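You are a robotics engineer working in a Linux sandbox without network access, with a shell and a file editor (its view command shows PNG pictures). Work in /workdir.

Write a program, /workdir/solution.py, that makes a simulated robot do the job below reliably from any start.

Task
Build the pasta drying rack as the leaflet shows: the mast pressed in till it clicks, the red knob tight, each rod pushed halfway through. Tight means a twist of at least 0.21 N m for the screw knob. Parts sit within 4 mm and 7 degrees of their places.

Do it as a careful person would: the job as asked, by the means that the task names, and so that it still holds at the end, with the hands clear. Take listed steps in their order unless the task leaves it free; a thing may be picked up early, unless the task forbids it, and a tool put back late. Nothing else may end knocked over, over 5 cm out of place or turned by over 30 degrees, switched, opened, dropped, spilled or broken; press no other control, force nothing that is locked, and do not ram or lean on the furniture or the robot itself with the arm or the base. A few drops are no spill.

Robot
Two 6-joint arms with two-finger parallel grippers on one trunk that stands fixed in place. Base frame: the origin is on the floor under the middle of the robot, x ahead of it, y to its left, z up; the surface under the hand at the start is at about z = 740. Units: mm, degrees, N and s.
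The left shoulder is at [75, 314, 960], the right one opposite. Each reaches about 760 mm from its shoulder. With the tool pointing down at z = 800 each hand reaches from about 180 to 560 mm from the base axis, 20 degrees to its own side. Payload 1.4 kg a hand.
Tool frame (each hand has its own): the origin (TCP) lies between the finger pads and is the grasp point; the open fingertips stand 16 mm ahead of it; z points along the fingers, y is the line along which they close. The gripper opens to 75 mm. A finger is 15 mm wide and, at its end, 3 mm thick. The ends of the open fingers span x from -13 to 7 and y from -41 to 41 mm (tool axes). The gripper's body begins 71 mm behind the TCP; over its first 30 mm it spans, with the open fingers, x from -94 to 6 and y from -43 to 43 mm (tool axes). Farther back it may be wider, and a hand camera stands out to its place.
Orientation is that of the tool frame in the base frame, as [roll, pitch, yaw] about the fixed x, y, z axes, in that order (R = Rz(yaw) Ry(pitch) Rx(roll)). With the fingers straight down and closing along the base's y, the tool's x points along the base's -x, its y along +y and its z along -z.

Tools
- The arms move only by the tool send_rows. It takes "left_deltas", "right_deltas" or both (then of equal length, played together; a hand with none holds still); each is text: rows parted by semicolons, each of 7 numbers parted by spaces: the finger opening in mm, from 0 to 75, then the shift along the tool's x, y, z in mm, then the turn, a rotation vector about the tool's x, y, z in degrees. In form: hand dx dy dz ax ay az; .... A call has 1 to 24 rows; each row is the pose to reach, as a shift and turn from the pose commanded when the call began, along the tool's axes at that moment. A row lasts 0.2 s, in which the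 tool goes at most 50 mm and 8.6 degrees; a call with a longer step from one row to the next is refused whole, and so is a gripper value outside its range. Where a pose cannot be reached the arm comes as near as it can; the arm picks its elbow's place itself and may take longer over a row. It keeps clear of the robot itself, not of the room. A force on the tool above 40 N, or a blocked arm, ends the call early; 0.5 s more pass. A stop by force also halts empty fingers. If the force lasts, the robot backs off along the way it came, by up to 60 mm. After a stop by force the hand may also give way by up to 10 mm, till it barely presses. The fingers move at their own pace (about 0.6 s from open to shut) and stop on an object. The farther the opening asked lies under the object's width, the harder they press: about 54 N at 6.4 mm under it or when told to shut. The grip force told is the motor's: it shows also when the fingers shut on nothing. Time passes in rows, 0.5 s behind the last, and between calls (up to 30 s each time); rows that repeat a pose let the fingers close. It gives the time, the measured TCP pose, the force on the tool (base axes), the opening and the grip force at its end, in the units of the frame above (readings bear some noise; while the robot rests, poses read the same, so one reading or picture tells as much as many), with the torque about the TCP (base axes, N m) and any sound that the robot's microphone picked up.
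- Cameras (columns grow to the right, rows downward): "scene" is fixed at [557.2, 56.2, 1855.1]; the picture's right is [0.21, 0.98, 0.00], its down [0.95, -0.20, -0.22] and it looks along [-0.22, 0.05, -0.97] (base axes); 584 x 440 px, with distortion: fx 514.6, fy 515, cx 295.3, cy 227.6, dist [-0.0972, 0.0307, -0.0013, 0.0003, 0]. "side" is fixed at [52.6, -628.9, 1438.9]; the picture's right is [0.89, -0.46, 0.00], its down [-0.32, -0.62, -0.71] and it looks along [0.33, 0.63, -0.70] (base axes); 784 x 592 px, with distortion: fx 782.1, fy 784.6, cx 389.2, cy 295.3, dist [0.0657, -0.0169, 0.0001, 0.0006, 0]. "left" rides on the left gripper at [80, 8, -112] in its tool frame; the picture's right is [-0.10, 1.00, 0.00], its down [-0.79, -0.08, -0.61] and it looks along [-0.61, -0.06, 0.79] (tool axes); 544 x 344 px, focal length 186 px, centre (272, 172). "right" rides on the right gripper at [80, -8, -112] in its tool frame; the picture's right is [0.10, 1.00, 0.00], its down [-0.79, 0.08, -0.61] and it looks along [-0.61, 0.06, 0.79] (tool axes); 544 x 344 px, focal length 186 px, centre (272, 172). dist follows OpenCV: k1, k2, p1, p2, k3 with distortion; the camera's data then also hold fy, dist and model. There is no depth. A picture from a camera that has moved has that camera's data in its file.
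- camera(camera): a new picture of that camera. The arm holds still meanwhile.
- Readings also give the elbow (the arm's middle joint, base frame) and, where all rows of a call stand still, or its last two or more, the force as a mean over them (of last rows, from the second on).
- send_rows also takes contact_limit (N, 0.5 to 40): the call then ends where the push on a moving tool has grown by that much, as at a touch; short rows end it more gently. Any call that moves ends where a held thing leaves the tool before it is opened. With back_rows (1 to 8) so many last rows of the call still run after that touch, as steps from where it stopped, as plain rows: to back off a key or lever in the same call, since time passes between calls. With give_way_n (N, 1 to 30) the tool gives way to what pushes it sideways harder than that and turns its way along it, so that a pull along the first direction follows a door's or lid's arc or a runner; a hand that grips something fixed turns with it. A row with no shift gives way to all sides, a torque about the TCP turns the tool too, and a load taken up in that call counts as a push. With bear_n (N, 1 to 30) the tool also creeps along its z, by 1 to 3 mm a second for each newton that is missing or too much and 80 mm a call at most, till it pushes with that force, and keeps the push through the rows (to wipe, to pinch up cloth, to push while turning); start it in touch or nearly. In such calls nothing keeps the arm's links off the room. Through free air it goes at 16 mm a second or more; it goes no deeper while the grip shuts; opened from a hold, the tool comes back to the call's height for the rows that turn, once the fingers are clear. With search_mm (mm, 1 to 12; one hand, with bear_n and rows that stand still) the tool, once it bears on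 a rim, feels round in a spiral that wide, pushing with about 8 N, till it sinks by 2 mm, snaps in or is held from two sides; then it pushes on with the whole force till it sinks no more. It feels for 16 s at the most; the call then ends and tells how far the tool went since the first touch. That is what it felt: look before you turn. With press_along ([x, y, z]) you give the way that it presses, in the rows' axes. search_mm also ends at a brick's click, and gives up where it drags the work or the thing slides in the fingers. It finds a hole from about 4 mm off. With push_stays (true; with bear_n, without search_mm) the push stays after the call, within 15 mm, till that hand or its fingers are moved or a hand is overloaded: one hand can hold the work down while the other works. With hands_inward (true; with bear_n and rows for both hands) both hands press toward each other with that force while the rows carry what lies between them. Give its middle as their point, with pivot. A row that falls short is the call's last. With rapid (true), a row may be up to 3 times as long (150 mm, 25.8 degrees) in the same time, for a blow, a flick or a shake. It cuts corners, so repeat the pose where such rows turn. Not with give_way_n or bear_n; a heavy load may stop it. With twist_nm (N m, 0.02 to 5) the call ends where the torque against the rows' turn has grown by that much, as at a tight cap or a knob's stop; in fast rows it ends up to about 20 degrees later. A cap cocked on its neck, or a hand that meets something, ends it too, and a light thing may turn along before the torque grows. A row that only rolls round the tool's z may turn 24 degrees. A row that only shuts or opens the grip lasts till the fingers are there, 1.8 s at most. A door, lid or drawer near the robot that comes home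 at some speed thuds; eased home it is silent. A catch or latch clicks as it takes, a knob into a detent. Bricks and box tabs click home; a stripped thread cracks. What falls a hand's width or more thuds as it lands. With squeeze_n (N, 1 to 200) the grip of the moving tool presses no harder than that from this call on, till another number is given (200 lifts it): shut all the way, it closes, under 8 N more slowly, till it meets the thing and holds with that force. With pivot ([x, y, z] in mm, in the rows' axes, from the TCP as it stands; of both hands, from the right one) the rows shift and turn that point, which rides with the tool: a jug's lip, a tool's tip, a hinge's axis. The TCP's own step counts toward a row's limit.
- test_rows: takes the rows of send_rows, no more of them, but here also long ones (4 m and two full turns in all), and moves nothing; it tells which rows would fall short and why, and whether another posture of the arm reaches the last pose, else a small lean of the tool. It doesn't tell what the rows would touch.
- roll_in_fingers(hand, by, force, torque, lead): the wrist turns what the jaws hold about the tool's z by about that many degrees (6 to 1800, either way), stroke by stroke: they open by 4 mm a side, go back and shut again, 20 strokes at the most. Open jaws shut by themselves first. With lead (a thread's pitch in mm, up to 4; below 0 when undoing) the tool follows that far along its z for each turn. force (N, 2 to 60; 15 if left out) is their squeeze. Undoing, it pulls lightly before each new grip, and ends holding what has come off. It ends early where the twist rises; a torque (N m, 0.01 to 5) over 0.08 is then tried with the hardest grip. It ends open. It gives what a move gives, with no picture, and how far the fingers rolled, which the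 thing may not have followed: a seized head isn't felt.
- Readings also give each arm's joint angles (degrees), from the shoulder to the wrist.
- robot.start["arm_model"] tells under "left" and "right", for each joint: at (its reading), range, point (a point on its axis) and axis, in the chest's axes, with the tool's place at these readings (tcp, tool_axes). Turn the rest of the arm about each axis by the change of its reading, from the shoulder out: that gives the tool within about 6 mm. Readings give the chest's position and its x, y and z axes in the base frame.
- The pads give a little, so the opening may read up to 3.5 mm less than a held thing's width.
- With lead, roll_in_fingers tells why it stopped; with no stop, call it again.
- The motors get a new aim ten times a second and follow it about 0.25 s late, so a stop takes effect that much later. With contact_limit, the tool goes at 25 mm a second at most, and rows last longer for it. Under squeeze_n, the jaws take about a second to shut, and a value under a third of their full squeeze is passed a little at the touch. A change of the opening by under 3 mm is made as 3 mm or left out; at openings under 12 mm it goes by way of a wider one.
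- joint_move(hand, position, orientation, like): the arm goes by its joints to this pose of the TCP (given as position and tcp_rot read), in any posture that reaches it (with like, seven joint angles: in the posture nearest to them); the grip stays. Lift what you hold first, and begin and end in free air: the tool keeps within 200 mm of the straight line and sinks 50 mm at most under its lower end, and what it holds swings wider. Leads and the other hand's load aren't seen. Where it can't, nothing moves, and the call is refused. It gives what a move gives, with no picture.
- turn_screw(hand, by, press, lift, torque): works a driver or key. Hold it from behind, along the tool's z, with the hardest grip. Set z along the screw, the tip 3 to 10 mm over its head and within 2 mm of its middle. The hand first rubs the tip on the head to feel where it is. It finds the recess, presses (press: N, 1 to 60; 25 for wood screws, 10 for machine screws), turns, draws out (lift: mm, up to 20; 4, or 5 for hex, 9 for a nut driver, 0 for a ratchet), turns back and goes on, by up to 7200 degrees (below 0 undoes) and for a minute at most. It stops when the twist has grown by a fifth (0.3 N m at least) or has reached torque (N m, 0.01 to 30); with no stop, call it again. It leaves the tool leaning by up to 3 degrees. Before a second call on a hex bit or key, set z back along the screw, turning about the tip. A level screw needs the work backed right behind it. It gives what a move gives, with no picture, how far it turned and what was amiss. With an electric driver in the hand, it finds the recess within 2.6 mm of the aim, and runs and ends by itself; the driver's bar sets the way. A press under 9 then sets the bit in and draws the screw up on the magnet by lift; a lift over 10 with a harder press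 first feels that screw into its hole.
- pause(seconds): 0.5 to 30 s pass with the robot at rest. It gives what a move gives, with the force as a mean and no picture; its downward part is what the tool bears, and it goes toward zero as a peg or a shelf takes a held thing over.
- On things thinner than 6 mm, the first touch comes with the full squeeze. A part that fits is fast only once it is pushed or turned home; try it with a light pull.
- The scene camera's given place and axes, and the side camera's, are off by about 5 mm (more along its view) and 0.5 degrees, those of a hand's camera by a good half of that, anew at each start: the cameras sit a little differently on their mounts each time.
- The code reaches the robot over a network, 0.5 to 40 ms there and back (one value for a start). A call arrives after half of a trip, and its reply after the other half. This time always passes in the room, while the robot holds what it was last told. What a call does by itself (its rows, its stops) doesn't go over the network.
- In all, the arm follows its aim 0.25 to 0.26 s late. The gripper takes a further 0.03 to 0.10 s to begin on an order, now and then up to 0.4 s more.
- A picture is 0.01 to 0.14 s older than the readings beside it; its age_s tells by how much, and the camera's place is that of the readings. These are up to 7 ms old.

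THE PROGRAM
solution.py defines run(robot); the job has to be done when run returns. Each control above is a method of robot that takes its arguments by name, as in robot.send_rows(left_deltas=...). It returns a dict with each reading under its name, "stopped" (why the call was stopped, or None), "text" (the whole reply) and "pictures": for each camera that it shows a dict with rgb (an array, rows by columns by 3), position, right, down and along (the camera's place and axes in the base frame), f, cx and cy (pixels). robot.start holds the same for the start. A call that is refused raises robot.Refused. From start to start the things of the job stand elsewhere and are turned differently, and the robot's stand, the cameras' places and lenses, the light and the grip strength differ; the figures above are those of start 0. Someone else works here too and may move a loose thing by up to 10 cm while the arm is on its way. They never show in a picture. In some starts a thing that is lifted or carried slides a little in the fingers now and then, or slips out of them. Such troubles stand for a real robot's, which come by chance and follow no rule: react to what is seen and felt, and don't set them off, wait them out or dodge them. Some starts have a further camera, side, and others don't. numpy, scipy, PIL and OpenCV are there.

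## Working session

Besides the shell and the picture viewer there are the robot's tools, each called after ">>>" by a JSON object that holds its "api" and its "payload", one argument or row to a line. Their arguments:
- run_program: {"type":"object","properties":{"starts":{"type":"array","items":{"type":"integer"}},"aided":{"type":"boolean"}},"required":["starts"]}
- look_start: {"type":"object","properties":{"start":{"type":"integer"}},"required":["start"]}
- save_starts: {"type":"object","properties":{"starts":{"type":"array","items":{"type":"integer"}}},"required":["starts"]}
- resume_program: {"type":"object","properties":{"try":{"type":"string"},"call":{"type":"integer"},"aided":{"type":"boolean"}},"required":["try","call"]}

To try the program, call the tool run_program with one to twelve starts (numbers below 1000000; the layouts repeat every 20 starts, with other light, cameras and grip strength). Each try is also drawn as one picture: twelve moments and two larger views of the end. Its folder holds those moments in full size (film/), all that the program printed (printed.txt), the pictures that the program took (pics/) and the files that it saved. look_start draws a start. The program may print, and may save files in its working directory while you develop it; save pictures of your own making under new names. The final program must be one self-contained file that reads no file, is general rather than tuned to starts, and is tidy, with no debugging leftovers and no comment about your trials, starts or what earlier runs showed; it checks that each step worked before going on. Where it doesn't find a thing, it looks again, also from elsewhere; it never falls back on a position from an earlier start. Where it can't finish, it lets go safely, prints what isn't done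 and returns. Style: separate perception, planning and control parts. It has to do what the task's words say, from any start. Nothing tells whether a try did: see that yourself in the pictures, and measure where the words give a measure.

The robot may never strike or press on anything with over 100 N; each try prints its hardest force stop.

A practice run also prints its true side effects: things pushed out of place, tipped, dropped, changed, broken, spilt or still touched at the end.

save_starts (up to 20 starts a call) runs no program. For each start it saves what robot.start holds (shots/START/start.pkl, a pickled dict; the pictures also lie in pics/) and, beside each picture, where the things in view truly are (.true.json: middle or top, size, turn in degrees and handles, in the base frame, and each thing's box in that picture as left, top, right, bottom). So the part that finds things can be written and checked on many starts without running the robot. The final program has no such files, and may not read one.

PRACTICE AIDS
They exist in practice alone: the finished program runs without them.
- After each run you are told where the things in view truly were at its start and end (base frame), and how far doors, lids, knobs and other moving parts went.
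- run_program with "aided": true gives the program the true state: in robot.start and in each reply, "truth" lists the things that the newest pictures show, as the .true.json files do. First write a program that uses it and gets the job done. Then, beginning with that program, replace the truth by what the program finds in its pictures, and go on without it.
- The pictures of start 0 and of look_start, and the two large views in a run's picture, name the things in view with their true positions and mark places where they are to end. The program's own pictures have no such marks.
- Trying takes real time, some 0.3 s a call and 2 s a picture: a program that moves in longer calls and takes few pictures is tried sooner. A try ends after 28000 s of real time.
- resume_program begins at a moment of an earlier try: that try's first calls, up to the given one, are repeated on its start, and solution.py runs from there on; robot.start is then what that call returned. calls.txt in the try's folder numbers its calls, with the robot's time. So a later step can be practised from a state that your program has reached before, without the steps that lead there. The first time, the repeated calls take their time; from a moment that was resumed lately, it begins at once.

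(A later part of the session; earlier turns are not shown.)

```bash
cd /workdir && cat src/j_skills.py src/l_job.py
```

```text
# =====================================================================================
# Control: moving about, looking round and handling parts
# =====================================================================================

SURVEY = ((340, 330, 10, -12), (360, 120, -50, 5), (450, 230, 15, 18), (270, 200, -80, -10), (300, 470, 20, -20),
          (260, 60, -20, -25), (480, 400, 0, 20), (450, 60, -20, 25))
GOOD_PLAN = -24
ELBOW_ROOM = Shape(MAT).add_solid(drum(150, both(50)))


class Worker:
    """The skills that all the steps share."""

    def __init__(self, robot):
        self.rig = Rig(robot)
        self.bench, self.estimator, self.arms = Bench(self.rig), self.rig.estimator, list(self.rig.arms.values())

    def load(self, arm):
        return load_balls(arm.held, arm.held.offset) if arm.held else ()

    def go(self, arm, angles, opening=None, sweep=()):
        """Takes the arm to a posture by a clear path. The other arm makes way for that, and for the sweep of tool poses."""
        if np.isnan(angles).any():
            raise Setback("out of reach")
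        opening, other = arm.opening if opening is None else opening, self.rig.other(arm)
        if opening < arm.opening and self.bench.room(arm).clearance(arm.hand.angles, opening) > TRANSIT_MARGIN:
            arm.set_opening(opening)
        widest, postures = max(arm.hand.opening, opening), np.vstack([angles, *map(arm.hand.angles_for, sweep)])
        postures, load = postures[~np.isnan(postures).any(1)], self.load(arm)
        gaps = [Room(arm.hand, bodies).clearance(postures, widest, load) for bodies in (arm_bodies(other.hand), [])]
        coming = [body for posture in postures for body in arm_bodies(arm.hand, posture, widest)]
        coming += [arm.held.at(arm.hand.pose_at(posture) @ arm.held.offset) for posture in postures if arm.held]
        if (gaps[0] < np.minimum(gaps[1], TRANSIT_MARGIN) - 0.5).any():
            self.park(other, coming)
        if travel(angles, arm.hand.angles) < 15 and opening == arm.opening:
            return
        path = self.bench.room(arm).path(arm.hand.angles, angles, widest, load)
        if path is None:
            self.park(other, coming)
            path = self.bench.room(arm).path(arm.hand.angles, angles, widest, load)
        if path is None:
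            arm.hand.barred.append(angles)
            raise Unplannable("no clear path")
        arm.opening = opening
        arm.follow(path[1:], 0.8 if arm.held else 1.0)

    def park(self, arm, coming=()):
        """Folds the arm up, clear of what is coming, where it hides least of the table from the scene camera."""
        if np.abs(arm.hand.angles - FOLDED)[1:4].max() < 6 and not coming:
            return
        room, outward = self.bench.room(arm), 1 if arm.side == "left" else -1
        spots = np.stack(np.meshgrid(*np.linspace(*self.bench.table, 16).T, TABLE_Z), -1).reshape(-1, 3)
        eye, options = self.rig.cameras["scene"].pose[:3, 3], []
        for swing in range(0, 91, 15):
            angles = FOLDED + (outward * swing, 0, 0, 0, 0, 0)
            if room.without([], coming).clearance(angles, arm.hand.opening, self.load(arm)) > TRANSIT_MARGIN + 3:
                options.append((hidden(eye, spots, arm_bodies(arm.hand, angles), 15).sum() + swing / 40, swing, angles))
        for *_, angles in sorted(options)[:3]:
            path = room.path(arm.hand.angles, angles, arm.hand.opening, self.load(arm))
            if path is not None:
                arm.follow(path[1:])
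                return
        raise Unplannable("no clear path to fold the arm")

    def withdraw(self, arm, distance=HOVER):
        """Draws the open hand straight away from what it has let go of."""
        pose = arm.hand.pose
        ways = unit([-pose[:3, 2], EZ, EZ - pose[:3, 2], -pose[:3, 2] * (1, 1, 0.1), -pose[:3, 2] - pose[:3, 0], -pose[:3, 0]])
        lines = np.array([[shift(*way * distance * share) @ pose for share in (0.2, 0.45, 0.7, 1)] for way in ways])
        angles = arm.hand.angles_for(lines)
        gaps = self.bench.room(arm).clearance(angles, arm.hand.opening, floor=False).reshape(lines.shape[:2])
        worths = np.minimum(gaps.min(1), 4) * 4 + np.minimum(gaps[:, -1], 14) + np.minimum(arm.hand.leeway(angles).min(1), 3) * 4
        arm.line(lines[(worths - 0.3 * np.arange(len(ways))).argmax(), -1], free=False)

    def look_round(self, first=False, thorough=True):
        """Looks for the missing parts: with the scene camera, then, if thorough, with the hands' from more and more places."""
        bench, free = self.bench, [arm for arm in self.arms if thorough and not arm.held]
        for arm in self.arms:
            with contextlib.suppress(Unplannable):
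                self.park(arm)
        picture = self.rig.picture("scene")
        if first:
            bench.map_table(picture)
        bench.observe(pictures=[picture])
        bench.search(picture, any_lie=not first)
        for arm in free:
            mirror = 1 if arm.side == "left" else -1
            for number, (x, y, azimuth, tilt) in enumerate(SURVEY):
                if not bench.missing and not (first and number < 3):
                    break
                angles = arm.hand.angles_for(shift(x, mirror * y, TABLE_Z + 170) @ tool_axes(mirror * azimuth, tilt))
                if arm.hand.leeway(angles) > 4 and bench.room(arm).clearance(angles, MAX_OPENING) > 20:
                    with contextlib.suppress(Unplannable):
                        self.go(arm, angles)
                    for edges in bench.observe(arm.side):
                        if bench.missing and edges.support()[1] > 100:
                            bench.search(edges.picture, any_lie=not first)
            with contextlib.suppress(Unplannable):
                self.park(arm)

    def survey(self):
        self.bench.map_table(self.rig.picture("scene", self.rig.robot.start["pictures"]["scene"]))
        if self.bench.table is None:
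            raise Setback("the table doesn't show")
        self.look_round(first=True)

    def find(self, kind):
        """The lying parts of a kind, sought afresh if there are none."""
        if not self.bench.loose(kind):
            self.look_round()
        if not self.bench.loose(kind):
            raise Setback(f"the {kind} can't be found")
        return self.bench.loose(kind)

    def confirm(self, arm, part, distance=2.5, angle=3):
        """Looks at a lying part from close by. Tells whether it is still there; if not, seeks it round about."""
        before, middle = part.pose, part.middle
        self.bench.unsettle(part, distance, angle)
        picture = self.rig.picture(arm.side)
        if not sees(self.bench.observe(pictures=[picture], unsure=self.bench.with_riders(part)), part):
            self.bench.lose(part)
        if self.bench.astray:
            self.bench.search(picture, (middle[:2] - 260, middle[:2] + 260), any_lie=True)
        miss = difference(part.pose @ shift(*part.shape.middle), before @ shift(*part.shape.middle))
        return part in self.bench.lies and np.linalg.norm(miss[:3]) < 10 and np.linalg.norm(miss[3:]) < 10

    def close_on(self, arm, tool, width, name):
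        """Trims the hand to the tool pose and shuts the fingers on something of that width."""
        hand = arm.hand
        arm.trim(tool, (0, 0, 12), (1.2, 1.2, 0.8, 2, 2, 2), tries=3)
        note('at grip', difference(hand.pose, tool))  # dev
        if np.linalg.norm(difference(hand.pose, tool)[:3]) > 7:
            self.withdraw(arm)
            raise Setback(f"the fingers didn't get round the {name}")
        arm.set_opening(0)
        note('grip width', hand.opening, width)  # dev
        if not -5 < hand.opening - width < 2.5:
            arm.set_opening(min(MAX_OPENING, max(open_width(width), hand.opening + 12)))
            self.withdraw(arm)
            raise Setback(f"the fingers missed the {name}")

    def take(self, part, plan):
        """Grips a lying part as planned and lifts it."""
        arm = self.rig.arms[plan.side]
        note('take', part.kind, plan.side, plan.score, plan.grip[:3, 3], (part.pose @ plan.grip)[:3, 2])  # dev
        self.go(arm, arm.hand.angles_for(way_up(part.pose @ plan.grip)[-1]), open_width(plan.width), [part.pose @ plan.grip])
        if not self.confirm(arm, part):
            raise Setback(f"the {part.kind} has been moved")
        tool, above, _ = way_up(part.pose @ plan.grip)
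        if self.bench.room(arm).clearance(arm.hand.angles_for(np.array([tool, above])), arm.opening, floor=False).min() < -2:
            raise Setback(f"the hand has no room at the {part.kind}")
        arm.line(above, 0.7)
        arm.line(shift(0, 0, 2) @ tool, 0.35)
        self.close_on(arm, tool, plan.width, part.kind)
        self.hold(arm, part)
        arm.lifted = True
        arm.follow(arm.hand.angles_for(way_up(tool)[1:]), 0.5)
        self.inspect(arm)
        return arm

    def hold(self, arm, part):
        """From now on the part rides on the hand, squared and centred by the fingers."""
        arm.held, arm.width = part, arm.hand.opening
        self.bench.lies.pop(part, None)
        self.estimator.hand_over(part, arm.hand)
        self.estimator.loosen(part, (0.7, 4, 0.7, 3, 1, 3), arm.hand.pose)
        across = part.offset[:3, np.abs(part.offset[1, :3]).argmax()]
        if part.kind in ROUND and abs(part.offset[1, 2]) < 0.7:
            across = unit(EY - part.offset[:3, 2] * part.offset[1, 2])
        squared = turn(np.degrees(cross(across, EY) * np.sign(across[1]))) @ part.offset
        squared[1, 3] -= place(squared, part.shape.middle)[1]
        self.estimator.assume(part, arm.hand.pose @ squared, (99, 0.6, 99, 0.8, 99, 0.8), arm.hand, arm.hand.pose)

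    def inspect(self, arm, *cameras):
        """Measures how the held part sits in the fingers, with the hand's camera and others. Gives the pictures' edges."""
        part = arm.held
        if arm.hand.opening < arm.width - 5:
            raise Slipped(f"the {part.kind} has slipped out")
        before = part.offset  # dev
        edges = self.bench.observe_held(part, [self.rig.picture(name) for name in (arm.side, *cameras)])
        note('in hand', difference(part.offset, before), np.array([one.support(part) for one in edges]).ravel())  # dev
        return edges

    def let_go(self, arm, parent=None):
        """Opens the fingers; the part stays where it is."""
        arm.lifted = False
        arm.slacken()
        self.estimator.hand_over(arm.held, parent)
        arm.held = None
        arm.set_opening(open_width(arm.width))

    def delivery(self, arm, destination):
        """The plan for taking the held part to a destination with the grip as it is."""
        grip = Grips(inverse(arm.held.offset)[None], np.array([arm.width]), np.zeros(1))
        return best_delivery(self.bench.room(arm, other_arm=False), arm.held, grip, destination)

    def set_down(self, arm, places):
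        """Puts the held part on the table, at one of the places."""
        part, plan = arm.held, places and self.delivery(arm, places)
        if not plan:
            raise Setback(f"no place for the {part.kind}")
        hover, lying = places.poses[plan.variant]
        note('set down', part.kind, plan.score, lying[:3, 3])  # dev
        self.go(arm, arm.hand.angles_for(hover @ plan.grip), sweep=[lying @ plan.grip])
        self.inspect(arm)
        tool = lying @ inverse(part.offset)
        arm.line(shift(0, 0, 6) @ tool)
        arm.trim(shift(0, 0, 3) @ tool, part.offset[:3, 3], (6, 6, 1.5, 1.5, 1.5, 5), tries=2)
        arm.line(shift(0, 0, -1.5) @ tool, 0.15, free=False)
        self.let_go(arm)
        self.bench.lay(part, table_lie(part.kind), shift(*(part.pose - lying)[:3, 3]) @ lying)
        self.withdraw(arm)
        self.confirm(arm, part)

    def drag(self, part, drag):
        """Draws a part along the table with the shut fingertips, and finds it again."""
        arm, above = self.rig.arms[drag.side], shift(0, 0, RISE)
        hook = inverse(part.pose) @ drag.tool
        note('drag', part.kind, drag.side, drag.score, drag.tool[:3, 3], drag.tool[:3, 2], drag.way, drag.force)  # dev
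        for neighbour in drag.bumps:
            self.clear_away(neighbour, [*swept(part, shift(*drag.way) @ part.pose), Body("room", shift(*part.middle), shape=ELBOW_ROOM)])
        self.go(arm, arm.hand.angles_for(above @ drag.tool), 0, [drag.tool, shift(*drag.way) @ drag.tool])
        self.bench.observe(arm.side)
        if part not in self.bench.lies:
            raise Setback(f"the {part.kind} has been moved")
        tool = shift(*(part.pose @ hook - drag.tool)[:3, 3]) @ drag.tool
        start, push = shift(0, 0, 2 * drag.force) @ tool, arm.pushing(-drag.force * EZ, (0, 0, 16))
        arm.line(start, 0.35)
        arm.trim(start, (0, 0, 16), (2.5, 2.5, 1.5, 4, 4, 4), tries=2)
        arm.line(tool, 0.2, push=push, free=False)
        arm.line(shift(*drag.way) @ tool, 0.25, push=push, free=False)
        arm.line(shift(*drag.way - 5 * unit(drag.way) + RISE * EZ) @ tool, free=False)
        self.bench.lay(part, self.bench.lies[part], shift(*drag.way) @ part.pose)
        self.bench.lose(part)
        self.look_round()

    def put_aside(self, arm, destination=None, keep_clear=()):
        """Lays the held part on the table, at best where it can be gripped for the destination."""
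        rooms, table = self.bench.rooms(), self.bench.table
        places = destination and staging(rooms, arm.held, destination, table, keep_clear)
        if not places or not self.delivery(arm, places):
            places = staging(rooms, arm.held, None, table, keep_clear)
        self.set_down(arm, places)

    def clear_away(self, part, keep_clear):
        """Moves a lying part to a free place."""
        rooms = self.bench.rooms()
        places = staging(rooms, part, None, self.bench.table, keep_clear)
        plan = places and best_plan(rooms, part, places)
        if not plan:
            raise Unplannable(f"the {part.kind} is in the way")
        self.set_down(self.take(part, plan), places)

    def fetch(self, kind, destination):
        """Gets a part into a hand, by a grip that will do for the destination. A part that lies badly is first laid anew."""
        for arm in (arm for arm in self.arms if arm.held):
            if arm.held.kind == kind and self.delivery(arm, destination):
                return arm
            self.put_aside(arm, destination if arm.held.kind == kind else None)
        for moves in range(6):
            parts, rooms = self.find(kind), self.bench.rooms()
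            plans = {part: best_plan(rooms, part, destination) for part in parts}
            parts.sort(key=lambda part: -plans[part].score if plans[part] else -3 * HOPELESS)
            part, plan = parts[0], plans[parts[0]]
            if plan and plan.score > GOOD_PLAN - 8 * moves:
                return self.take(part, plan)
            places = {part: staging(rooms, part, destination, self.bench.table) for part in parts[:2]}
            detours = {part: best_plan(rooms, part, places[part]) for part in places if places[part]}
            note('fetch', kind, plan and plan.score, [one and one.score for one in detours.values()])  # dev
            detour, loose = best_of(detours.values()), [one for one in self.bench.lies if one.kind != "foot"]
            if plan and (not detour or detour.score < plan.score + 4):
                return self.take(part, plan)
            if detour:
                part = next(part for part in detours if detours[part] is detour)
                self.set_down(self.take(part, detour), places[part])
            elif neighbour := hindrance(rooms, part, loose):
                self.clear_away(neighbour, [Body("room", shift(*part.middle), shape=ELBOW_ROOM)])
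            elif drag := best_drag(rooms, part, self.bench.table, loose):
                self.drag(part, drag)
            else:
                break
        raise Setback(f"the {kind} can't be gripped")

    def disengage(self, arm):
        """After a setback: notes whether the load is gone, opens empty fingers and gets away from what is near."""
        if arm.held and arm.hand.opening < arm.width - 5:
            self.bench.lay(arm.held, table_lie(arm.held.kind), arm.held.pose)
            self.bench.lose(arm.held)
            arm.held = None
        arm.slacken()
        if not arm.held and arm.opening < 10:
            arm.set_opening(open_width(max(arm.hand.opening, 21)))
        if self.bench.room(arm).clearance(arm.hand.angles, arm.hand.opening, self.load(arm)) < 4:
            self.withdraw(arm)

    def recover(self, afresh):
        """Gets ready for another try at a step; afresh, with empty hands and a new look at everything."""
        for arm in self.arms:
            self.disengage(arm)
        if self.bench.astray or afresh:
            self.look_round()
        for arm in self.arms:
            if arm.held and afresh:
                self.put_aside(arm)

    def stand_down(self):
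        """Leaves the hands empty and clear, as far as that can be done."""
        for action, arm in itertools.product((self.disengage, self.put_aside, self.park), self.arms):
            with contextlib.suppress(Setback):
                if arm.held or action != self.put_aside:
                    action(arm)

    def watch(self, arm, joint, elsewhere=False):
        """Brings the other hand's camera to where it best shows the joint's two parts meet. Gives the cameras that watch."""
        watcher, lefts = self.rig.other(arm), np.linspace(joint.stop, joint.length, 4)
        above = ["scene"] * int(joint.sideways)
        sweep = [body for left in lefts for body in arm_bodies(arm.hand, arm.hand.angles_for(joint.tool(left)), open_width(arm.width))]
        room = self.bench.room(watcher, also=sweep + [joint.part.at(joint.pose(left)) for left in lefts])
        postures = viewpoints(room, watcher.camera.offset, place(joint.pose(joint.depth), joint.nose), joint.way)
        costs = self.bench.foresee(arm, arm.hand.angles_for(joint.tool(joint.depth + 4)), joint, postures, [watcher.side, *above])
        note('doubts', np.sort(costs)[[0, len(costs) // 2, -1]] if len(costs) else None)  # dev
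        ways = travel(postures, watcher.hand.angles)
        costs = costs * (1 + np.minimum(ways, 200) / 1500 + elsewhere * (ways < 40))
        for angles in postures[np.argsort(costs)[:4]]:
            path = self.bench.room(watcher).path(watcher.hand.angles, angles, watcher.hand.opening)
            if path is not None:
                if travel(angles, watcher.hand.angles) > 1:
                    watcher.follow(path[1:])
                return [watcher.side, *above]
        self.park(watcher)
        return above


# =====================================================================================
# The job
# =====================================================================================

TRIES, ROD_TOLERANCE = 6, 2.8


class Job:
    """The steps of the leaflet."""

    def __init__(self, robot):
        self.fitter = Fitter(robot)
        self.bench, self.foot, self.mast, self.stack, self.rods, self.lengthwise = self.fitter.bench, None, None, [], [], 0

    def steps(self):
        """Each step's name, and what does it."""
        yield "find the parts", self.fitter.survey
        yield "make room for the rack", self.make_room
        yield "press the mast in", self.raise_mast
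        yield "set the rack within reach", self.place_rack
        for level, kind in enumerate(STACK[:-1]):
            yield f"put the {kind} on", functools.partial(self.stack_up, level)
        yield "set the knob on", self.set_knob
        yield "tighten the knob", self.tighten_knob
        for level, number in itertools.product((0, 2, 4), (0, 1)):
            yield f"push rod {number + 1} through the {STACK[level]}", functools.partial(self.thread_rod, level, number)
        yield "see that the rods are halfway through", self.check_rods

    def attempt(self, name, step):
        """Tells whether the step was done within some tries."""
        for failures in range(TRIES):
            try:
                if failures or self.bench.astray:
                    self.fitter.recover(afresh=failures > 0 and failures % 2 == 0)
                step()
                return True
            except Exception as trouble:
                print(f"Setback at '{name}': {trouble}")  # final only
                note(f"SETBACK at '{name}': {trouble}", '' if isinstance(trouble, Setback) else traceback.format_exc(), [f.name for f in traceback.extract_tb(trouble.__traceback__)])  # dev only
        return False

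    def do(self):
        steps = list(self.steps())
        del steps[:getattr(self, 'done', 0)]  # dev
        while steps and self.attempt(*steps[0]):
            self.done = getattr(self, 'done', 0) + 1; note('DONE', steps[0][0]); save_state(self, 'step%02d' % self.done)  # dev
            steps.pop(0)
        self.fitter.stand_down()
        print("Not done: " + "; ".join(name for name, _ in steps) if steps else "The rack is built.")

    def make_room(self):
        """Lays the parts elsewhere that the rack would keep the hands from."""
        foot = self.fitter.find("foot")[0]
        racks = [Body("rack", goal, shape=BUILT_RACK) for goal in work_places(foot, self.bench.table, [], self.bench.fittings)[:1]]
        for part in [part for part in self.bench.lies if part.kind in STACK]:
            rooms = self.bench.rooms()
            if graspability(rooms, part, [foot], racks) < min(graspability(rooms, part) - 8, GOOD_PLAN):
                with contextlib.suppress(Unplannable):
                    self.fitter.clear_away(part, racks)

    def raise_mast(self):
        self.foot = self.fitter.find("foot")[0]
        self.mast = self.fitter.mount("mast", into_foot(self.foot), self.fitter.press).part

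    def place_rack(self):
        fitter, bench = self.fitter, self.bench
        loose = [part for part in bench.lies if part is not self.foot]
        for goal in work_places(self.foot, bench.table, loose, bench.fittings)[:12]:
            sweep, rooms = swept(self.foot, goal), bench.rooms()
            blocking = in_the_way(sweep, loose)
            plan = best_slide([room.without(blocking) for room in rooms], self.bench.rack, goal)
            note('goal', goal[:2, 3], heading(goal[:3, 0]), 'from', self.foot.middle, heading(self.foot.pose[:3, 0]), [b.kind for b in blocking], plan and (plan.score, plan.side))  # dev
            if plan and all(graspability(rooms, part) > HOPELESS for part in blocking):
                for part in blocking:
                    fitter.clear_away(part, sweep)
                fitter.slide(self.foot, plan, goal)
                break
        self.lengthwise = 90 * (abs(self.mast.pose[1, 1]) > abs(self.mast.pose[1, 0]))

    def seat(self, level):
        kind = STACK[level]
        yaws = range(0, 360, 15 if kind in ROUND else 90)
        if kind in BLOCK_LENGTH:
            yaws = self.lengthwise + 90 * (kind == "medium block") + np.array([0, 180])
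        return onto_mast(self.mast, level, yaws, self.bench.rack)

    def stack_up(self, level):
        self.stack.append(self.fitter.mount(STACK[level], self.seat(level), self.fitter.lower).part)

    def set_knob(self):
        self.stack.append(self.fitter.mount("knob", self.seat(len(STACK) - 1), self.fitter.start_thread).part)

    @property
    def knob_gap(self):
        return self.stack[-1].offset[2, 3] - SEATS[-1]

    def tighten_knob(self):
        fitter, bench, knob = self.fitter, self.bench, self.stack[-1]
        stroke = best_stroke(bench.rooms(), knob)
        if not stroke:
            raise Setback("the knob is out of reach")
        note('stroke', stroke.side, stroke.score, stroke.tilt, stroke.azimuths[[0, -1]])  # dev
        arm, tools = fitter.rig.arms[stroke.side], stroke.tools(knob)
        fitter.park(fitter.rig.other(arm))
        middle = len(tools) // 2
        fitter.go(arm, arm.hand.angles_for(tools[middle] @ shift(0, 0, -30)), open_width(32))
        bench.observe(arm.side)
        arm.line(stroke.tools(knob)[middle])
        free, twists = True, [0.0]
        for count in range(70):
            if self.knob_gap > 0.45 and (free or self.knob_gap > 1.2):
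                free = fitter.run_down(arm, knob, stroke)
            else:
                twists.append(fitter.draw_tight(arm, knob, stroke))
                if twists[-1] > AIMED_TWIST or sum(twist > 1.4 * LEAST_TWIST for twist in twists) > 1:
                    break
            if count % 3 == 2 or not free:
                arm.slacken()
                arm.set_opening(open_width(32))
                bench.unsettle(self.foot, 1, 1.5)
                bench.observe(arm.side)
                note('  gap', free, self.knob_gap)  # dev
        arm.slacken()
        arm.set_opening(open_width(32))
        fitter.withdraw(arm)
        bench.unsettle(self.foot, 2, 3)
        for part in self.stack:
            fitter.estimator.loosen(part, (0.2, 0.2, 0.2, 0, 0, 1.5))
        bench.observe(arm.side, "scene")
        if twists[-1] < 1.4 * LEAST_TWIST:
            raise Setback("the knob doesn't get tight")

    def thread_rod(self, level, number):
        """Of a block's two holes, the one farther from the rods' side comes first."""
        block = self.stack[level]
        ends = sorted((1, -1), key=lambda end: -np.linalg.norm(rod_hole(block, end)[:3, 3] - SHOULDERS["right"][:3, 3]))
        self.rods.append(self.fitter.mount("rod", through_block(block, ends[number], self.bench.rack), self.fitter.centre))

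    def check_rods(self):
        """Measures all the rods from above, with the hands clear, and sets right any that is off its middle."""
        for _ in range(4):
            for joint in self.rods:
                self.fitter.estimator.loosen(joint.part, (0, 0, 2.5, 0, 0, 0))
            self.bench.jolt(1, 1)
            self.fitter.look_round(thorough=False)
            worst = max(self.rods, key=lambda joint: abs(joint.left))
            note('rods', np.array([joint.left for joint in self.rods]))  # dev
            if abs(worst.left) < ROD_TOLERANCE:
                return
            self.fitter.recentre(worst)
        raise Setback("a rod is off its middle")


def run(robot):
    Job(robot).do()
```

```bash
cd /workdir && cat src/g_grasps.py
```

```text
# =====================================================================================
# Planning: grips, and where a gripped part can be taken
# =====================================================================================

HOVER, RISE = 45.0, 28.0
TILTS = np.array([-44, -35, -25, -15, -5, 5, 15, 22, 29, 35, 40, 45, 50, 55])
HOPELESS = -50


def tool_axes(azimuth, tilt):
    """The tool pointing down, then leaning by tilt so that it points toward the azimuth."""
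    return rot_z(azimuth) @ rot_y(180 - tilt)


def bearing(side, point):
    """The direction from a shoulder to a point."""
    return heading(point[:2] - SHOULDERS[side][:2, 3])


def stations(body):
    """Where a lying part may be gripped: (way along it from its middle, drawback)."""
    upright = abs(body.pose[2, 2]) > 0.7
    if body.kind == "mast":
        return [(z - MAST_LENGTH / 2, abs(z - 140) / 25) for z in (45, 75, 105, 130, 150)]
    if body.kind == "rod":
        return [(s * sign, drawback) for s, drawback in ((0, 0), (45, 1), (56, 0), (105, 2), (116, 4)) for sign in (1, -1)][1:]
    if body.kind in BLOCK_LENGTH:
        end = BLOCK_LENGTH[body.kind] / 2
        return [(s * sign, s / 30) for s in sorted({0, 16, 26, 34, end - 8}) for sign in ((1, -1) if s else (1,))]
    return [(0, 0)] if upright or body.kind == "spacer" else [(1, 0)]


class Grips(collections.namedtuple("Grips", "poses widths worths")):
    """Tool poses in a part's frame, with the part's width between the fingers and what each grip is worth."""

    def only(self, chosen):
        return Grips(*(column[chosen] for column in self))

    def rated(self, merits):
        return Grips(self.poses, self.widths, self.worths + merits).only(self.worths + merits > HOPELESS)


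def grips_from_above(body):
    """Ways to grip a lying part."""
    pose, size = body.pose, body.shape.size
    corners, upright = place(pose, body.shape.corners), abs(pose[2, 2]) > 0.7
    along = pose[:3, 0 if upright or body.kind in BLOCK_LENGTH else 2]
    step = 180 if not upright or body.kind in BLOCK_LENGTH else 90 if body.kind == "spacer" else 15
    top = corners[:, 2].max() - TABLE_Z
    depth = {"rod": max(top - 15, 1.5), "collar": 1.3, "knob": 7.0}.get(body.kind, 3.5)
    rows = []
    for azimuth, (way, drawback), tilt in itertools.product(heading(along) + np.arange(0, 360, step), stations(body), TILTS):
        axes = tool_axes(azimuth, tilt)
        corner = np.clip(tilt / 4 - 1.5, -9, 6)
        sunk = -min(place(axes, [(6 - corner, 0, 0), (-9 - corner, 0, 0)])[:, 2])
        for height in (depth, top - 10) if not -30 < tilt < 50 and top - 10 > depth + 4 else (depth,):
            tip = np.r_[(body.middle + way * along)[:2], TABLE_Z + height + sunk]
            width = size[np.abs(axes[:3, 1] @ pose[:3, :3]).argmax()]
            rows.append((shift(*tip) @ axes @ shift(-corner, 0, -16), width, -drawback - 4 * (height > depth)))
    tools, widths, worths = map(np.array, zip(*rows))
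    return Grips(inverse(pose) @ tools, widths, worths)


def open_width(width):
    return min(MAX_OPENING, width + (22 if width > 20 else 13))


class Destination:
    """Where a part is to go: for each variant, the poses that it passes, from hovering to seated.

    It has to be carried through the least of them; it may meet what is in touch.
    """

    def __init__(self, poses, touch=(), least=None, worths=None, base=None):
        self.base, self.touch = base or Frame(shift()), list(touch)
        self.local = inverse(self.base.pose) @ np.asarray(poses)
        self.least = self.local.shape[1] if least is None else least
        self.worths = np.zeros(len(self.local)) if worths is None else np.asarray(worths)

    @property
    def poses(self):
        return self.base.pose @ self.local

    def ease(self, hand, angles):
        """What each row of the arm's postures is worth."""
        return -0.7 * slackness(angles[:, -1])


Plan = collections.namedtuple("Plan", "score side grip width variant reached")


def best_of(plans):
    return max(filter(None, plans), default=None, key=lambda plan: plan.score)


def merit(leeway, clearance):
    """What the room left to the joints (degrees) and round the arm (mm) is worth."""
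    worth = -20 * np.exp(-leeway / 6) - 16 * np.exp(-np.clip(clearance, 0, None) / 5)
    return np.where((leeway > 1.5) & (clearance > 0), worth, 2 * HOPELESS)


def merits_along(room, tools, opening):
    """For each row of tool poses, how well the empty hand can go through them."""
    angles = room.hand.angles_for(tools)
    leeway, clearance = room.hand.leeway(angles).min(1), np.full(len(tools), -1.0)
    if (leeway > 1.5).any():
        clearance[leeway > 1.5] = room.clearance(angles[leeway > 1.5], opening, floor=False).reshape(-1, tools.shape[1]).min(1)
    return merit(leeway, clearance) - 0.7 * slackness(angles[:, 0])


def way_up(tools):
    """The three poses by which a hand leaves the table: straight up at first, then also away from the robot's stand."""
    hovers = shift(0, 0, HOVER) @ tools
    hovers[..., 0, 3] += np.clip(230 - hovers[..., 0, 3], 0, HOVER)
    return np.stack([tools, shift(0, 0, RISE) @ tools, hovers], -3)


def pick_merits(room, tools, widths):
    """For each tool pose, how well the arm can come down to it and lift a part."""
    merits, widths = np.zeros(len(tools)), np.broadcast_to(widths, len(tools))
    for width in np.unique(widths):
        merits[widths == width] = merits_along(room, way_up(tools[widths == width]), open_width(width))
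    return merits


def graspability(rooms, body, gone=(), also=()):
    """What the best grip on a lying part is worth, with some bodies gone and others added."""
    grips = grips_from_above(body)
    return max((pick_merits(room.without(gone, also), body.pose @ grips.poses, grips.widths) + grips.worths).max() for room in rooms)


def hindrance(rooms, body, neighbours):
    """The neighbour that has to go before the lying part can be gripped well; None if it doesn't depend on them."""
    near = [one for one in neighbours if 0 < np.linalg.norm(one.middle - body.middle) < 220]
    if not near or graspability(rooms, body, near) < max(graspability(rooms, body) + 8, HOPELESS):
        return None
    return max(near, key=lambda one: graspability(rooms, body, [one]) - np.linalg.norm(one.middle - body.middle) / 50)


def best_delivery(room, body, grips, destination, batches=12):
    """The best pair of a grip and a variant of the destination. None if none will do."""
    hand, least = room.hand, destination.least
    angles = hand.angles_for(destination.poses[None] @ grips.poses[:, None, None]).reshape(-1, destination.poses.shape[1], 6)
    grip_of, variant_of = np.divmod(np.arange(len(angles)), len(destination.poses))
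    leeway = np.minimum.accumulate(hand.leeway(angles), axis=1)
    worths = grips.worths[grip_of] + destination.worths[variant_of] + destination.ease(hand, angles)
    hopes = merit(leeway[:, least - 1], FAR) + worths
    order = np.argsort(-hopes)
    best = Plan(1.8 * HOPELESS, *[None] * 5)
    for batch in np.split(order[:100 * batches], range(100, min(len(order), 100 * batches), 100)):
        batch = batch[hopes[batch] > best.score + 0.5]
        if not len(batch):
            break
        clearance = room.clearance(angles[batch, least - 1], grips.widths[grip_of[batch]].max() + 4, floor=False)
        bounds = merit(leeway[batch, least - 1], clearance) + worths[batch]
        for k, bound in sorted(zip(batch, bounds), key=lambda pair: -pair[1])[:25]:
            if bound > best.score + 0.5:
                grip, width = grips.poses[grip_of[k]], grips.widths[grip_of[k]]
                clearance = room.clearance(angles[k], width + 4, load_balls(body, inverse(grip)), destination.touch, False)
                merits = merit(leeway[k], np.minimum.accumulate(clearance))[least - 1:]
                merits = merits - 3.0 * np.arange(len(merits))[::-1] + worths[k]
                if merits.max() > best.score:
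                    best = Plan(merits.max(), hand.side, grip, width, variant_of[k], least + merits.argmax())
    return best if best.side else None


def best_plan(rooms, body, destination):
    """The best way, with either arm, to take a lying part to the destination in one go."""
    grips = grips_from_above(body)
    return best_of(best_delivery(room.without([body]), body, grips.rated(pick_merits(room, body.pose @ grips.poses, grips.widths)),
                                 destination) for room in rooms)


def free_spots(table, bodies):
    """Places on the table that have some room round them."""
    low, high = np.maximum(table[0] + 50, (230, -500)), np.minimum(table[1] - 50, (640, 560))
    spots = np.stack(np.meshgrid(*(np.arange(a, b, 40) for a, b in zip(low, high)), TABLE_Z + 8), -1).reshape(-1, 3)
    gaps = [solid.clearance(place(inverse(body.pose), spots)) for body in bodies if body.kind not in ("table", "walls")
            for solid in body.shape.solids]
    return spots[np.min(gaps, 0) > 45]


def inland(table, body, poses):
    """How far within the table's edges the body would lie at the poses."""
    corners = body.shape.corners @ np.swapaxes(poses[..., :2, :3], -1, -2) + poses[..., None, :2, 3]
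    return np.minimum(corners - table[0], table[1] - corners).min((-2, -1))


def onward_offers(room, body, lie, spots, destination, table):
    """(worth, x, y, yaw) for places from which this arm can take the part to the destination, with flat and with steep grips."""
    sample, offers = body.at(lie.at(0, 0, 0)), []
    grips = grips_from_above(sample)
    lens_heights = (sample.pose @ grips.poses @ (*tool_balls("left", 0)[-1, :3], 1))[:, 2] - TABLE_Z
    grips = grips.rated(merit(90, lens_heights - 19))
    leans = np.digitize(-(sample.pose @ grips.poses)[:, 2, 0], np.sin(np.radians([-30, -10, 25])))
    for plan in filter(None, (best_delivery(room, sample, grips.only(leans == lean), destination, 4) for lean in np.unique(leans))):
        azimuth, offs = heading(-(sample.pose @ plan.grip)[:3, 0]), (0, -30, 30, -65, 65)
        options = [(*spot[:2], bearing(plan.side, spot) + off - azimuth) for spot in spots for off in offs]
        poses = np.array([lie.at(*option) for option in options])
        merits = pick_merits(room, poses @ plan.grip, plan.width) + 2 * HOPELESS * (inland(table, body, poses) < 20)
        best = merits.reshape(len(spots), -1).argmax(1) + len(offs) * np.arange(len(spots))
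        offers += sorted((merits[k] + plan.score, *options[k]) for k in best if merits[k] > HOPELESS)[-30:]
    return offers


def table_lie(kind):
    return next(lie for lie in LIES if lie.kind == kind and lie.lift == 0)


def staging(rooms, body, destination, table, keep_clear=()):
    """Places on the table for a part to wait: best those from which it can go to the destination, then those near them."""
    lie, rooms = table_lie(body.kind), [room.without([body], keep_clear) for room in rooms]
    spots = free_spots(table, rooms[0].bodies)
    offers = [offer for room in rooms if destination and len(spots) for offer in onward_offers(room, body, lie, spots, destination, table)]
    if not (offers if destination else len(spots)):
        return None
    offers = sorted(offers, reverse=True)[:120]
    ideal = offers[0][1:3] if offers else (500, 300)
    distances = np.linalg.norm(spots[:, :2] - ideal, axis=1)
    offers += [(-45 * bool(offers) - distances[k] / 25, *spots[k, :2], bearing("left", spots[k]) + off)
               for k in np.argsort(distances)[::3] for off in np.arange(0, lie.period or 1, 60)]
    alike = [(yaw, rot_z(roll)) for yaw in np.arange(0, 360, lie.period or 90) for roll in range(0, 360, 90 if body.kind == "mast" else 360)]
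    poses = np.array([lie.at(x, y, yaw + extra) @ roll for _, x, y, yaw in offers for extra, roll in alike])
    worths, safe = np.repeat([offer[0] for offer in offers], len(alike)), inland(table, body, poses) > 19
    return Destination(np.stack([shift(0, 0, HOVER) @ poses, poses], 1)[safe], worths=worths[safe]) if safe.any() else None


Drag = collections.namedtuple("Drag", "score side tool way force bumps")


def hooking_tools(body, azimuth):
    """Poses at which the shut fingertips reach toward the azimuth, to just behind a lying part or onto its top.

    Each comes with the force to bear down with, and with its drawback.
    """
    corners, ahead, rows = place(body.pose, body.shape.corners), rot_z(azimuth)[:2, 0], []
    rim, top = ConvexHull(corners[:, :2]).equations, corners[:, 2].max()
    edge = np.min(-(rim[:, :2] @ body.middle[:2] + rim[:, 2]) / np.maximum(rim[:, :2] @ ahead, 1e-6))
    for tilt, roll in itertools.product((-30, -15, 0, 15, 25, 35, 45, 55, 62, 67), range(-135, 181, 45)):
        overhang, axes = max(tilt + 40 * (abs(roll) > 90), 0), tool_axes(azimuth, tilt) @ rot_z(roll) @ shift(0, 0, -16)
        if overhang < 63:
            behind = body.middle[:2] + ahead * (edge + 12 + overhang / 8 + 6 * (abs(roll) > 90))
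            rows.append((shift(*behind, max(top - 9, TABLE_Z + 7)) @ axes, 0.0, overhang / 8))
        if tilt > 40 and abs(roll) == 90:
            rows += [(shift(*body.middle[:2] + ahead * way, top + 1.5) @ axes, 3.0, 20 - way / 4) for way in (edge - 6, 0)]
    return map(np.array, zip(*rows))


def best_drag(rooms, body, table, loose):
    """The best way to draw a part that can't be gripped to where it can. The loose parts that it would bump into have to go first."""
    drags, things = [], [one for one in rooms[0].bodies if one is not body and one.kind not in ("table", "walls")]
    for askew, length in itertools.product(np.arange(0, 360, 22.5), (70, 120)):
        azimuth = heading(body.pose[:2, 0] + body.pose[:2, 2]) + askew
        way = -length * rot_z(azimuth)[:3, 0]
        end, (tools, forces, drawbacks) = body.at(shift(*way) @ body.pose), hooking_tools(body, azimuth)
        bumps = in_the_way(swept(body, end.pose), things, 6)
        if inland(table, body, end.pose) < min(inland(table, body, body.pose), 20) or not set(bumps) <= set(loose):
            continue
        steps, others = [shift(0, 0, RISE), shift(), shift(*way / 2), shift(*way), shift(*way + RISE * EZ)], [body, *bumps]
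        merits = np.array([merits_along(room.without(others), np.stack([step @ tools for step in steps], 1), 0) for room in rooms])
        arm, tool = np.unravel_index((merits - drawbacks).argmax(), merits.shape)
        if merits[arm, tool] > HOPELESS and all(graspability(rooms, one) > HOPELESS for one in bumps):
            score = merits[arm, tool] - drawbacks[tool] + max(graspability(rooms, end, others), -45) - length / 50 - 8 * len(bumps)
            score -= abs(wrapped(askew, 90)) / 2.5 * (body.shape.size.max() > 50)
            drags.append(Drag(score, rooms[arm].hand.side, tools[tool], way, forces[tool], bumps))
    return best_of(drags)


def viewpoints(room, mount, target, way, count=36):
    """Postures from which the hand's camera looks at the target from all sorts of sides, the likelier ones first."""
    hand = room.hand
    axes = np.array([tool_axes(azimuth, tilt) @ rot_z(roll) for azimuth in range(0, 360, 15) for tilt in range(-30, 106, 15)
                     for roll in (-90, -45, 0, 45, 90)])
    spots = np.array([(15, 0, 60), (25, 0, 100), (20, 0, 160), (40, 0, 230), (35, 75, 30), (35, -75, 30), (20, 100, 80),
                      (20, -100, 80), (20, 150, 140), (20, -150, 140)])
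    angles = hand.angles_for(shift(*target) @ axes[:, None] @ np.array([shift(*-spot) for spot in spots])).reshape(-1, 6)
    angles = np.vstack([hand.angles, angles[hand.leeway(angles) > 6]])
    cameras = hand.pose_at(angles) @ mount
    local, rays = (inverse(cameras) @ (*target, 1))[:, :3], target - cameras[:, :3, 3]
    costs = 2 * np.log(np.linalg.norm(rays, axis=1)) - 0.5 * unit(rays) @ way + 0.3 * np.abs(local[:, :2] / local[:, 2:]).max(1)
    costs += np.minimum(travel(angles, hand.angles), 300) / 1000 + np.exp(-hand.leeway(angles) / 6)
    order = np.argsort(costs)
    order = order[(np.abs(local[order, :2]) < local[order, 2:] * (1.0, 0.62)).all(1)][:2400]
    order = order[room.clearance(angles[order], hand.opening) > TRANSIT_MARGIN + 3] if len(order) else order
    sides = np.round(unit(rays[order]) * 4.5)
    firsts = np.sort(np.unique(sides, axis=0, return_index=True)[1])
    return angles[np.union1d(order[firsts][:count], order[order == 0])]


# =====================================================================================
# Planning: the rack
# =====================================================================================

STACK = ["short block", "spacer", "medium block", "spacer", "long block", "collar", "knob"]
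SEATS = SHOULDER + np.cumsum([0] + [SHAPES[kind].size[2] for kind in STACK[:-1]])
BUILT_RACK = (Shape(WOOD).add_solid(box(both(70), both(70), (0, FOOT_HEIGHT))).add_solid(drum(20, (0, 340)))
              .add_solid(drum(70, (180, 305))))
FIRST_STROKE, KNOB_GRIP, SNAP_FORCE = 60.0, 19.0, 22.0


class Socket(Destination):
    """A destination on or in a base part, which the part first meets this deep before it is home."""

    def __init__(self, base, depth, poses, touch, least=None):
        super().__init__(poses, touch, least, base=base)
        self.depth = depth

    def ease(self, hand, angles):
        return -4 * slackness(angles[:, 1])


class PressFit(Socket):
    """An upright socket that takes a firm push, under which the wrist must not bend too far."""

    def ease(self, hand, angles):
        points, axes = joint_lines(hand.parent.pose @ links(np.nan_to_num(angles[:, -1])))
        bends = np.abs((cross(self.base.middle - points, EZ * SNAP_FORCE / 1000) * axes).sum(-1) / JOINT_STIFFNESS)
        return super().ease(hand, angles) - np.maximum(bends.max(-1) - 10, 0)


def flipped(kind):
    """The part upside down in the same room."""
    return shift(0, 0, SHAPES[kind].size[2]) @ rot_x(180)


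def into_foot(foot):
    heights = FOOT_HEIGHT + np.array([35, 5, -TENON])
    return PressFit(foot, TENON, [[foot.pose @ shift(0, 0, z) @ rot_z(yaw) for z in heights] for yaw in range(0, 360, 90)], [foot])


def onto_mast(mast, level, yaws, touch):
    """Down the mast to a seat. The last stretch may be left to the part's weight if the hand has no room for it."""
    kind, seat = STACK[level], SEATS[level]
    depth = (MAST_LENGTH if seat >= SHAFT_TOP else SHAFT_TOP) - seat
    if kind == "knob":
        steps = [shift(0, 0, MAST_LENGTH + 22), shift(0, 0, seat), shift(0, 0, seat) @ rot_z(-FIRST_STROKE)]
        return Socket(mast, depth, [[mast.pose @ step @ rot_z(yaw) for step in steps] for yaw in yaws], touch)
    last = np.arange(min(45, (SHAFT_TOP - seat - 26) // 15 * 15), 0, -15)
    heights = np.r_[MAST_LENGTH + 22, MAST_LENGTH, max(seat, SHAFT_TOP - 26), seat + last, seat]
    poses = [[mast.pose @ shift(0, 0, z) @ rot_z(yaw) @ flip for z in heights] for yaw in yaws for flip in (shift(), flipped(kind))]
    return Socket(mast, depth, poses, touch, 4)


def rod_hole(block, end):
    """The frame of a rod hole's middle, with z through it."""
    return block.pose @ shift(end * (BLOCK_LENGTH[block.kind] / 2 - ROD_HOLE_INSET), 0, BLOCK_HEIGHT / 2) @ rot_x(90)


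def through_block(block, end, touch):
    """A rod goes halfway through the hole, from either side, either end first and rolled any way."""
    ways = np.array([-ROD_LENGTH - 18 - 25, -ROD_LENGTH - 10, -0.75 * ROD_LENGTH, -ROD_LENGTH / 2])
    poses = [[rod_hole(block, end) @ rot_x(side) @ rot_z(roll) @ shift(0, 0, way) @ flip for way in ways]
             for side in (0, 180) for roll in range(0, 360, 15) for flip in (shift(), flipped("rod"))]
    return Socket(block, ROD_LENGTH / 2 + 18, poses, touch)


class Joint:
    """A part's straight way home, which rides on the base part. Places on it are told by the way that is left.

    The way may be laid aside, along the part's x and y, to feel for the hole.
    """

    def __init__(self, part, socket, plan):
        poses = socket.local[plan.variant]
        self.part, self.base, self.depth, self.start = part, socket.base, socket.depth, poses[0]
        self.side, self.grip, self.aside = plan.side, plan.grip, np.zeros(2)
        span = (poses[-1] - poses[0])[:3, 3]
        self.length, self.local_way = np.linalg.norm(span), unit(span)
        self.stop = (poses[-1] - poses[plan.reached - 1])[:3, 3] @ self.local_way
        self.nose = EZ * part.shape.size[2] * (self.start[:3, 2] @ span > 0)

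    @property
    def way(self):
        return self.base.pose[:3, :3] @ self.local_way

    @property
    def sideways(self):
        return abs(self.way[2]) < 0.5

    def pose(self, left):
        return self.base.pose @ shift(*self.local_way * (self.length - left)) @ self.start @ shift(*self.aside, 0)

    def tool(self, left):
        return self.pose(left) @ inverse(self.part.offset)

    @property
    def tip(self):
        """The nose in the tool frame."""
        return place(self.part.offset, self.nose)

    @property
    def left(self):
        return (place(self.pose(0), self.nose) - place(self.part.pose, self.nose)) @ self.way

    @property
    def miss(self):
        """How the part's nose lies off the way, along and about the part's axes."""
        return difference(inverse(self.pose(self.left) @ shift(*self.nose)) @ self.part.pose @ shift(*self.nose), shift())


def swept(body, end):
    """The body at places all along its way to the end."""
    return [body.at(blend(body.pose, end, share)) for share in np.linspace(0, 1, 12)]


def in_the_way(sweep, bodies, margin=14.0):
    """Those of the bodies that the sweep of a lying part comes nearer to than the margin and than it was at first."""
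    corners = place(sweep[0].pose, sweep[0].shape.corners)[:, :2]
    rim = corners[ConvexHull(corners).vertices]
    rim = np.vstack([np.linspace(a, b, int(np.linalg.norm(b - a) / 12) + 2) for a, b in zip(rim, np.roll(rim, 1, 0))])
    rim = place(inverse(sweep[0].pose), [(*spot, TABLE_Z + height) for spot in rim for height in (4, 16)])
    points = np.array([place(step.pose, rim) for step in sweep])
    gaps = [np.min([solid.clearance(place(inverse(body.pose), points)).min(1) for solid in body.shape.solids], 0) for body in bodies]
    return [body for body, gap in zip(bodies, gaps) if gap.min() < min(margin, gap[0] - 1.5)]


def work_places(foot, table, loose, fixed):
    """Poses for the foot at which the left arm reaches blocks that lie both ways, and the right arm the rods: best first."""
    options = []
    for x, y, side in itertools.product(range(330, 500, 20), range(-20, 121, 20), (0, 1)):
        yaw = wrapped(bearing("left", np.array([x, y])) + 45 - heading(foot.pose[:3, 0]), 90)
        yaw -= side * 90 * np.sign(yaw)
        pose = shift(x, y, TABLE_Z) @ rot_z(heading(foot.pose[:3, 0]) + yaw)
        if abs(yaw) < 56 and place(pose, foot.shape.corners)[:, 0].min() > table[0, 0] + 12:
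            reach = np.linalg.norm(pose[:2, 3] - SHOULDERS["left"][:2, 3])
            cost = ((reach - 405) / 30) ** 2 + ((y - 25) / 45) ** 2 + np.linalg.norm(pose[:3, 3] - foot.pose[:3, 3]) / 150
            options.append((cost + abs(yaw) / 60, pose))
    options.sort(key=lambda option: option[0])
    rated = []
    for cost, pose in options[:50]:
        sweep = swept(foot, pose)
        if not in_the_way(sweep, fixed, 8):
            rated.append((cost + sum(1.5 + 4 * (part.kind == "rod") for part in in_the_way(sweep, loose)), pose))
    return [pose for _, pose in sorted(rated, key=lambda option: option[0])]


def best_slide(rooms, rack, goal):
    """The best grip on the standing mast by which to slide the rack till the foot is at the goal: a plan in the foot's frame."""
    foot, plans = rack[0], []
    options = list(itertools.product(range(0, 360, 90), (70, 78, 86, 95, -60, -70, -80, -90), (90, 110, 130, 150)))
    grips = np.array([shift(0, 0, z) @ tool_axes(azimuth, tilt) @ shift(0, 0, -3) for azimuth, tilt, z in options])
    near = np.stack([foot.pose @ grips, foot.pose @ grips @ shift(0, 0, -HOVER)], 1)
    far = np.stack([blend(foot.pose, goal, share) @ grips for share in (0.33, 0.67, 1)] + [goal @ grips @ shift(0, 0, -HOVER)], 1)
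    for room in rooms:
        merits = merits_along(room, near, open_width(28)) + merits_along(room.without(rack), far, open_width(28))
        merits -= np.array(options)[:, 2] / 20
        plans.append(merits.max() > HOPELESS and Plan(merits.max(), room.hand.side, grips[merits.argmax()], 28, 0, 0))
    return best_of(plans)


class Stroke(collections.namedtuple("Stroke", "score side azimuths tilt")):
    """How a leaning hand goes round the knob's axis: the azimuths in the order that tightens it."""

    def tools(self, knob, azimuths=None):
        axis = shift(*place(knob.pose, (0, 0, KNOB_GRIP)))
        return np.array([axis @ tool_axes(azimuth, self.tilt) @ shift(0, 0, -8)
                         for azimuth in (self.azimuths if azimuths is None else azimuths)])


def best_stroke(rooms, knob):
    """The stroke that screws the knob down in the least time."""
    strokes = []
    for room, tilt in itertools.product(rooms, range(24, 61, 4)):
        whole = Stroke(0, room.hand.side, bearing(room.hand.side, knob.middle) + np.arange(64, -65, -4), tilt)
        tools = whole.tools(knob)
        merits = merits_along(room, np.stack([shift(0, 0, -7) @ tools, shift(0, 0, 2) @ tools], 1), open_width(32))
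        steps = np.abs(np.diff(np.nan_to_num(room.hand.angles_for(tools)), axis=0)).max(1)
        times = np.r_[0, np.cumsum(np.maximum(steps / 9, 0.57))] * 0.4
        for first, last in itertools.combinations(range(len(tools)), 2):
            if last - first >= 10 and merits[first:last + 1].min() > -12:
                score = 4 * (last - first) / (times[last] - times[first] + 4) + merits[first:last + 1].mean() / 10 - tilt / 40
                strokes.append(whole._replace(score=score, azimuths=whole.azimuths[first:last + 1]))
    return best_of(strokes)
```

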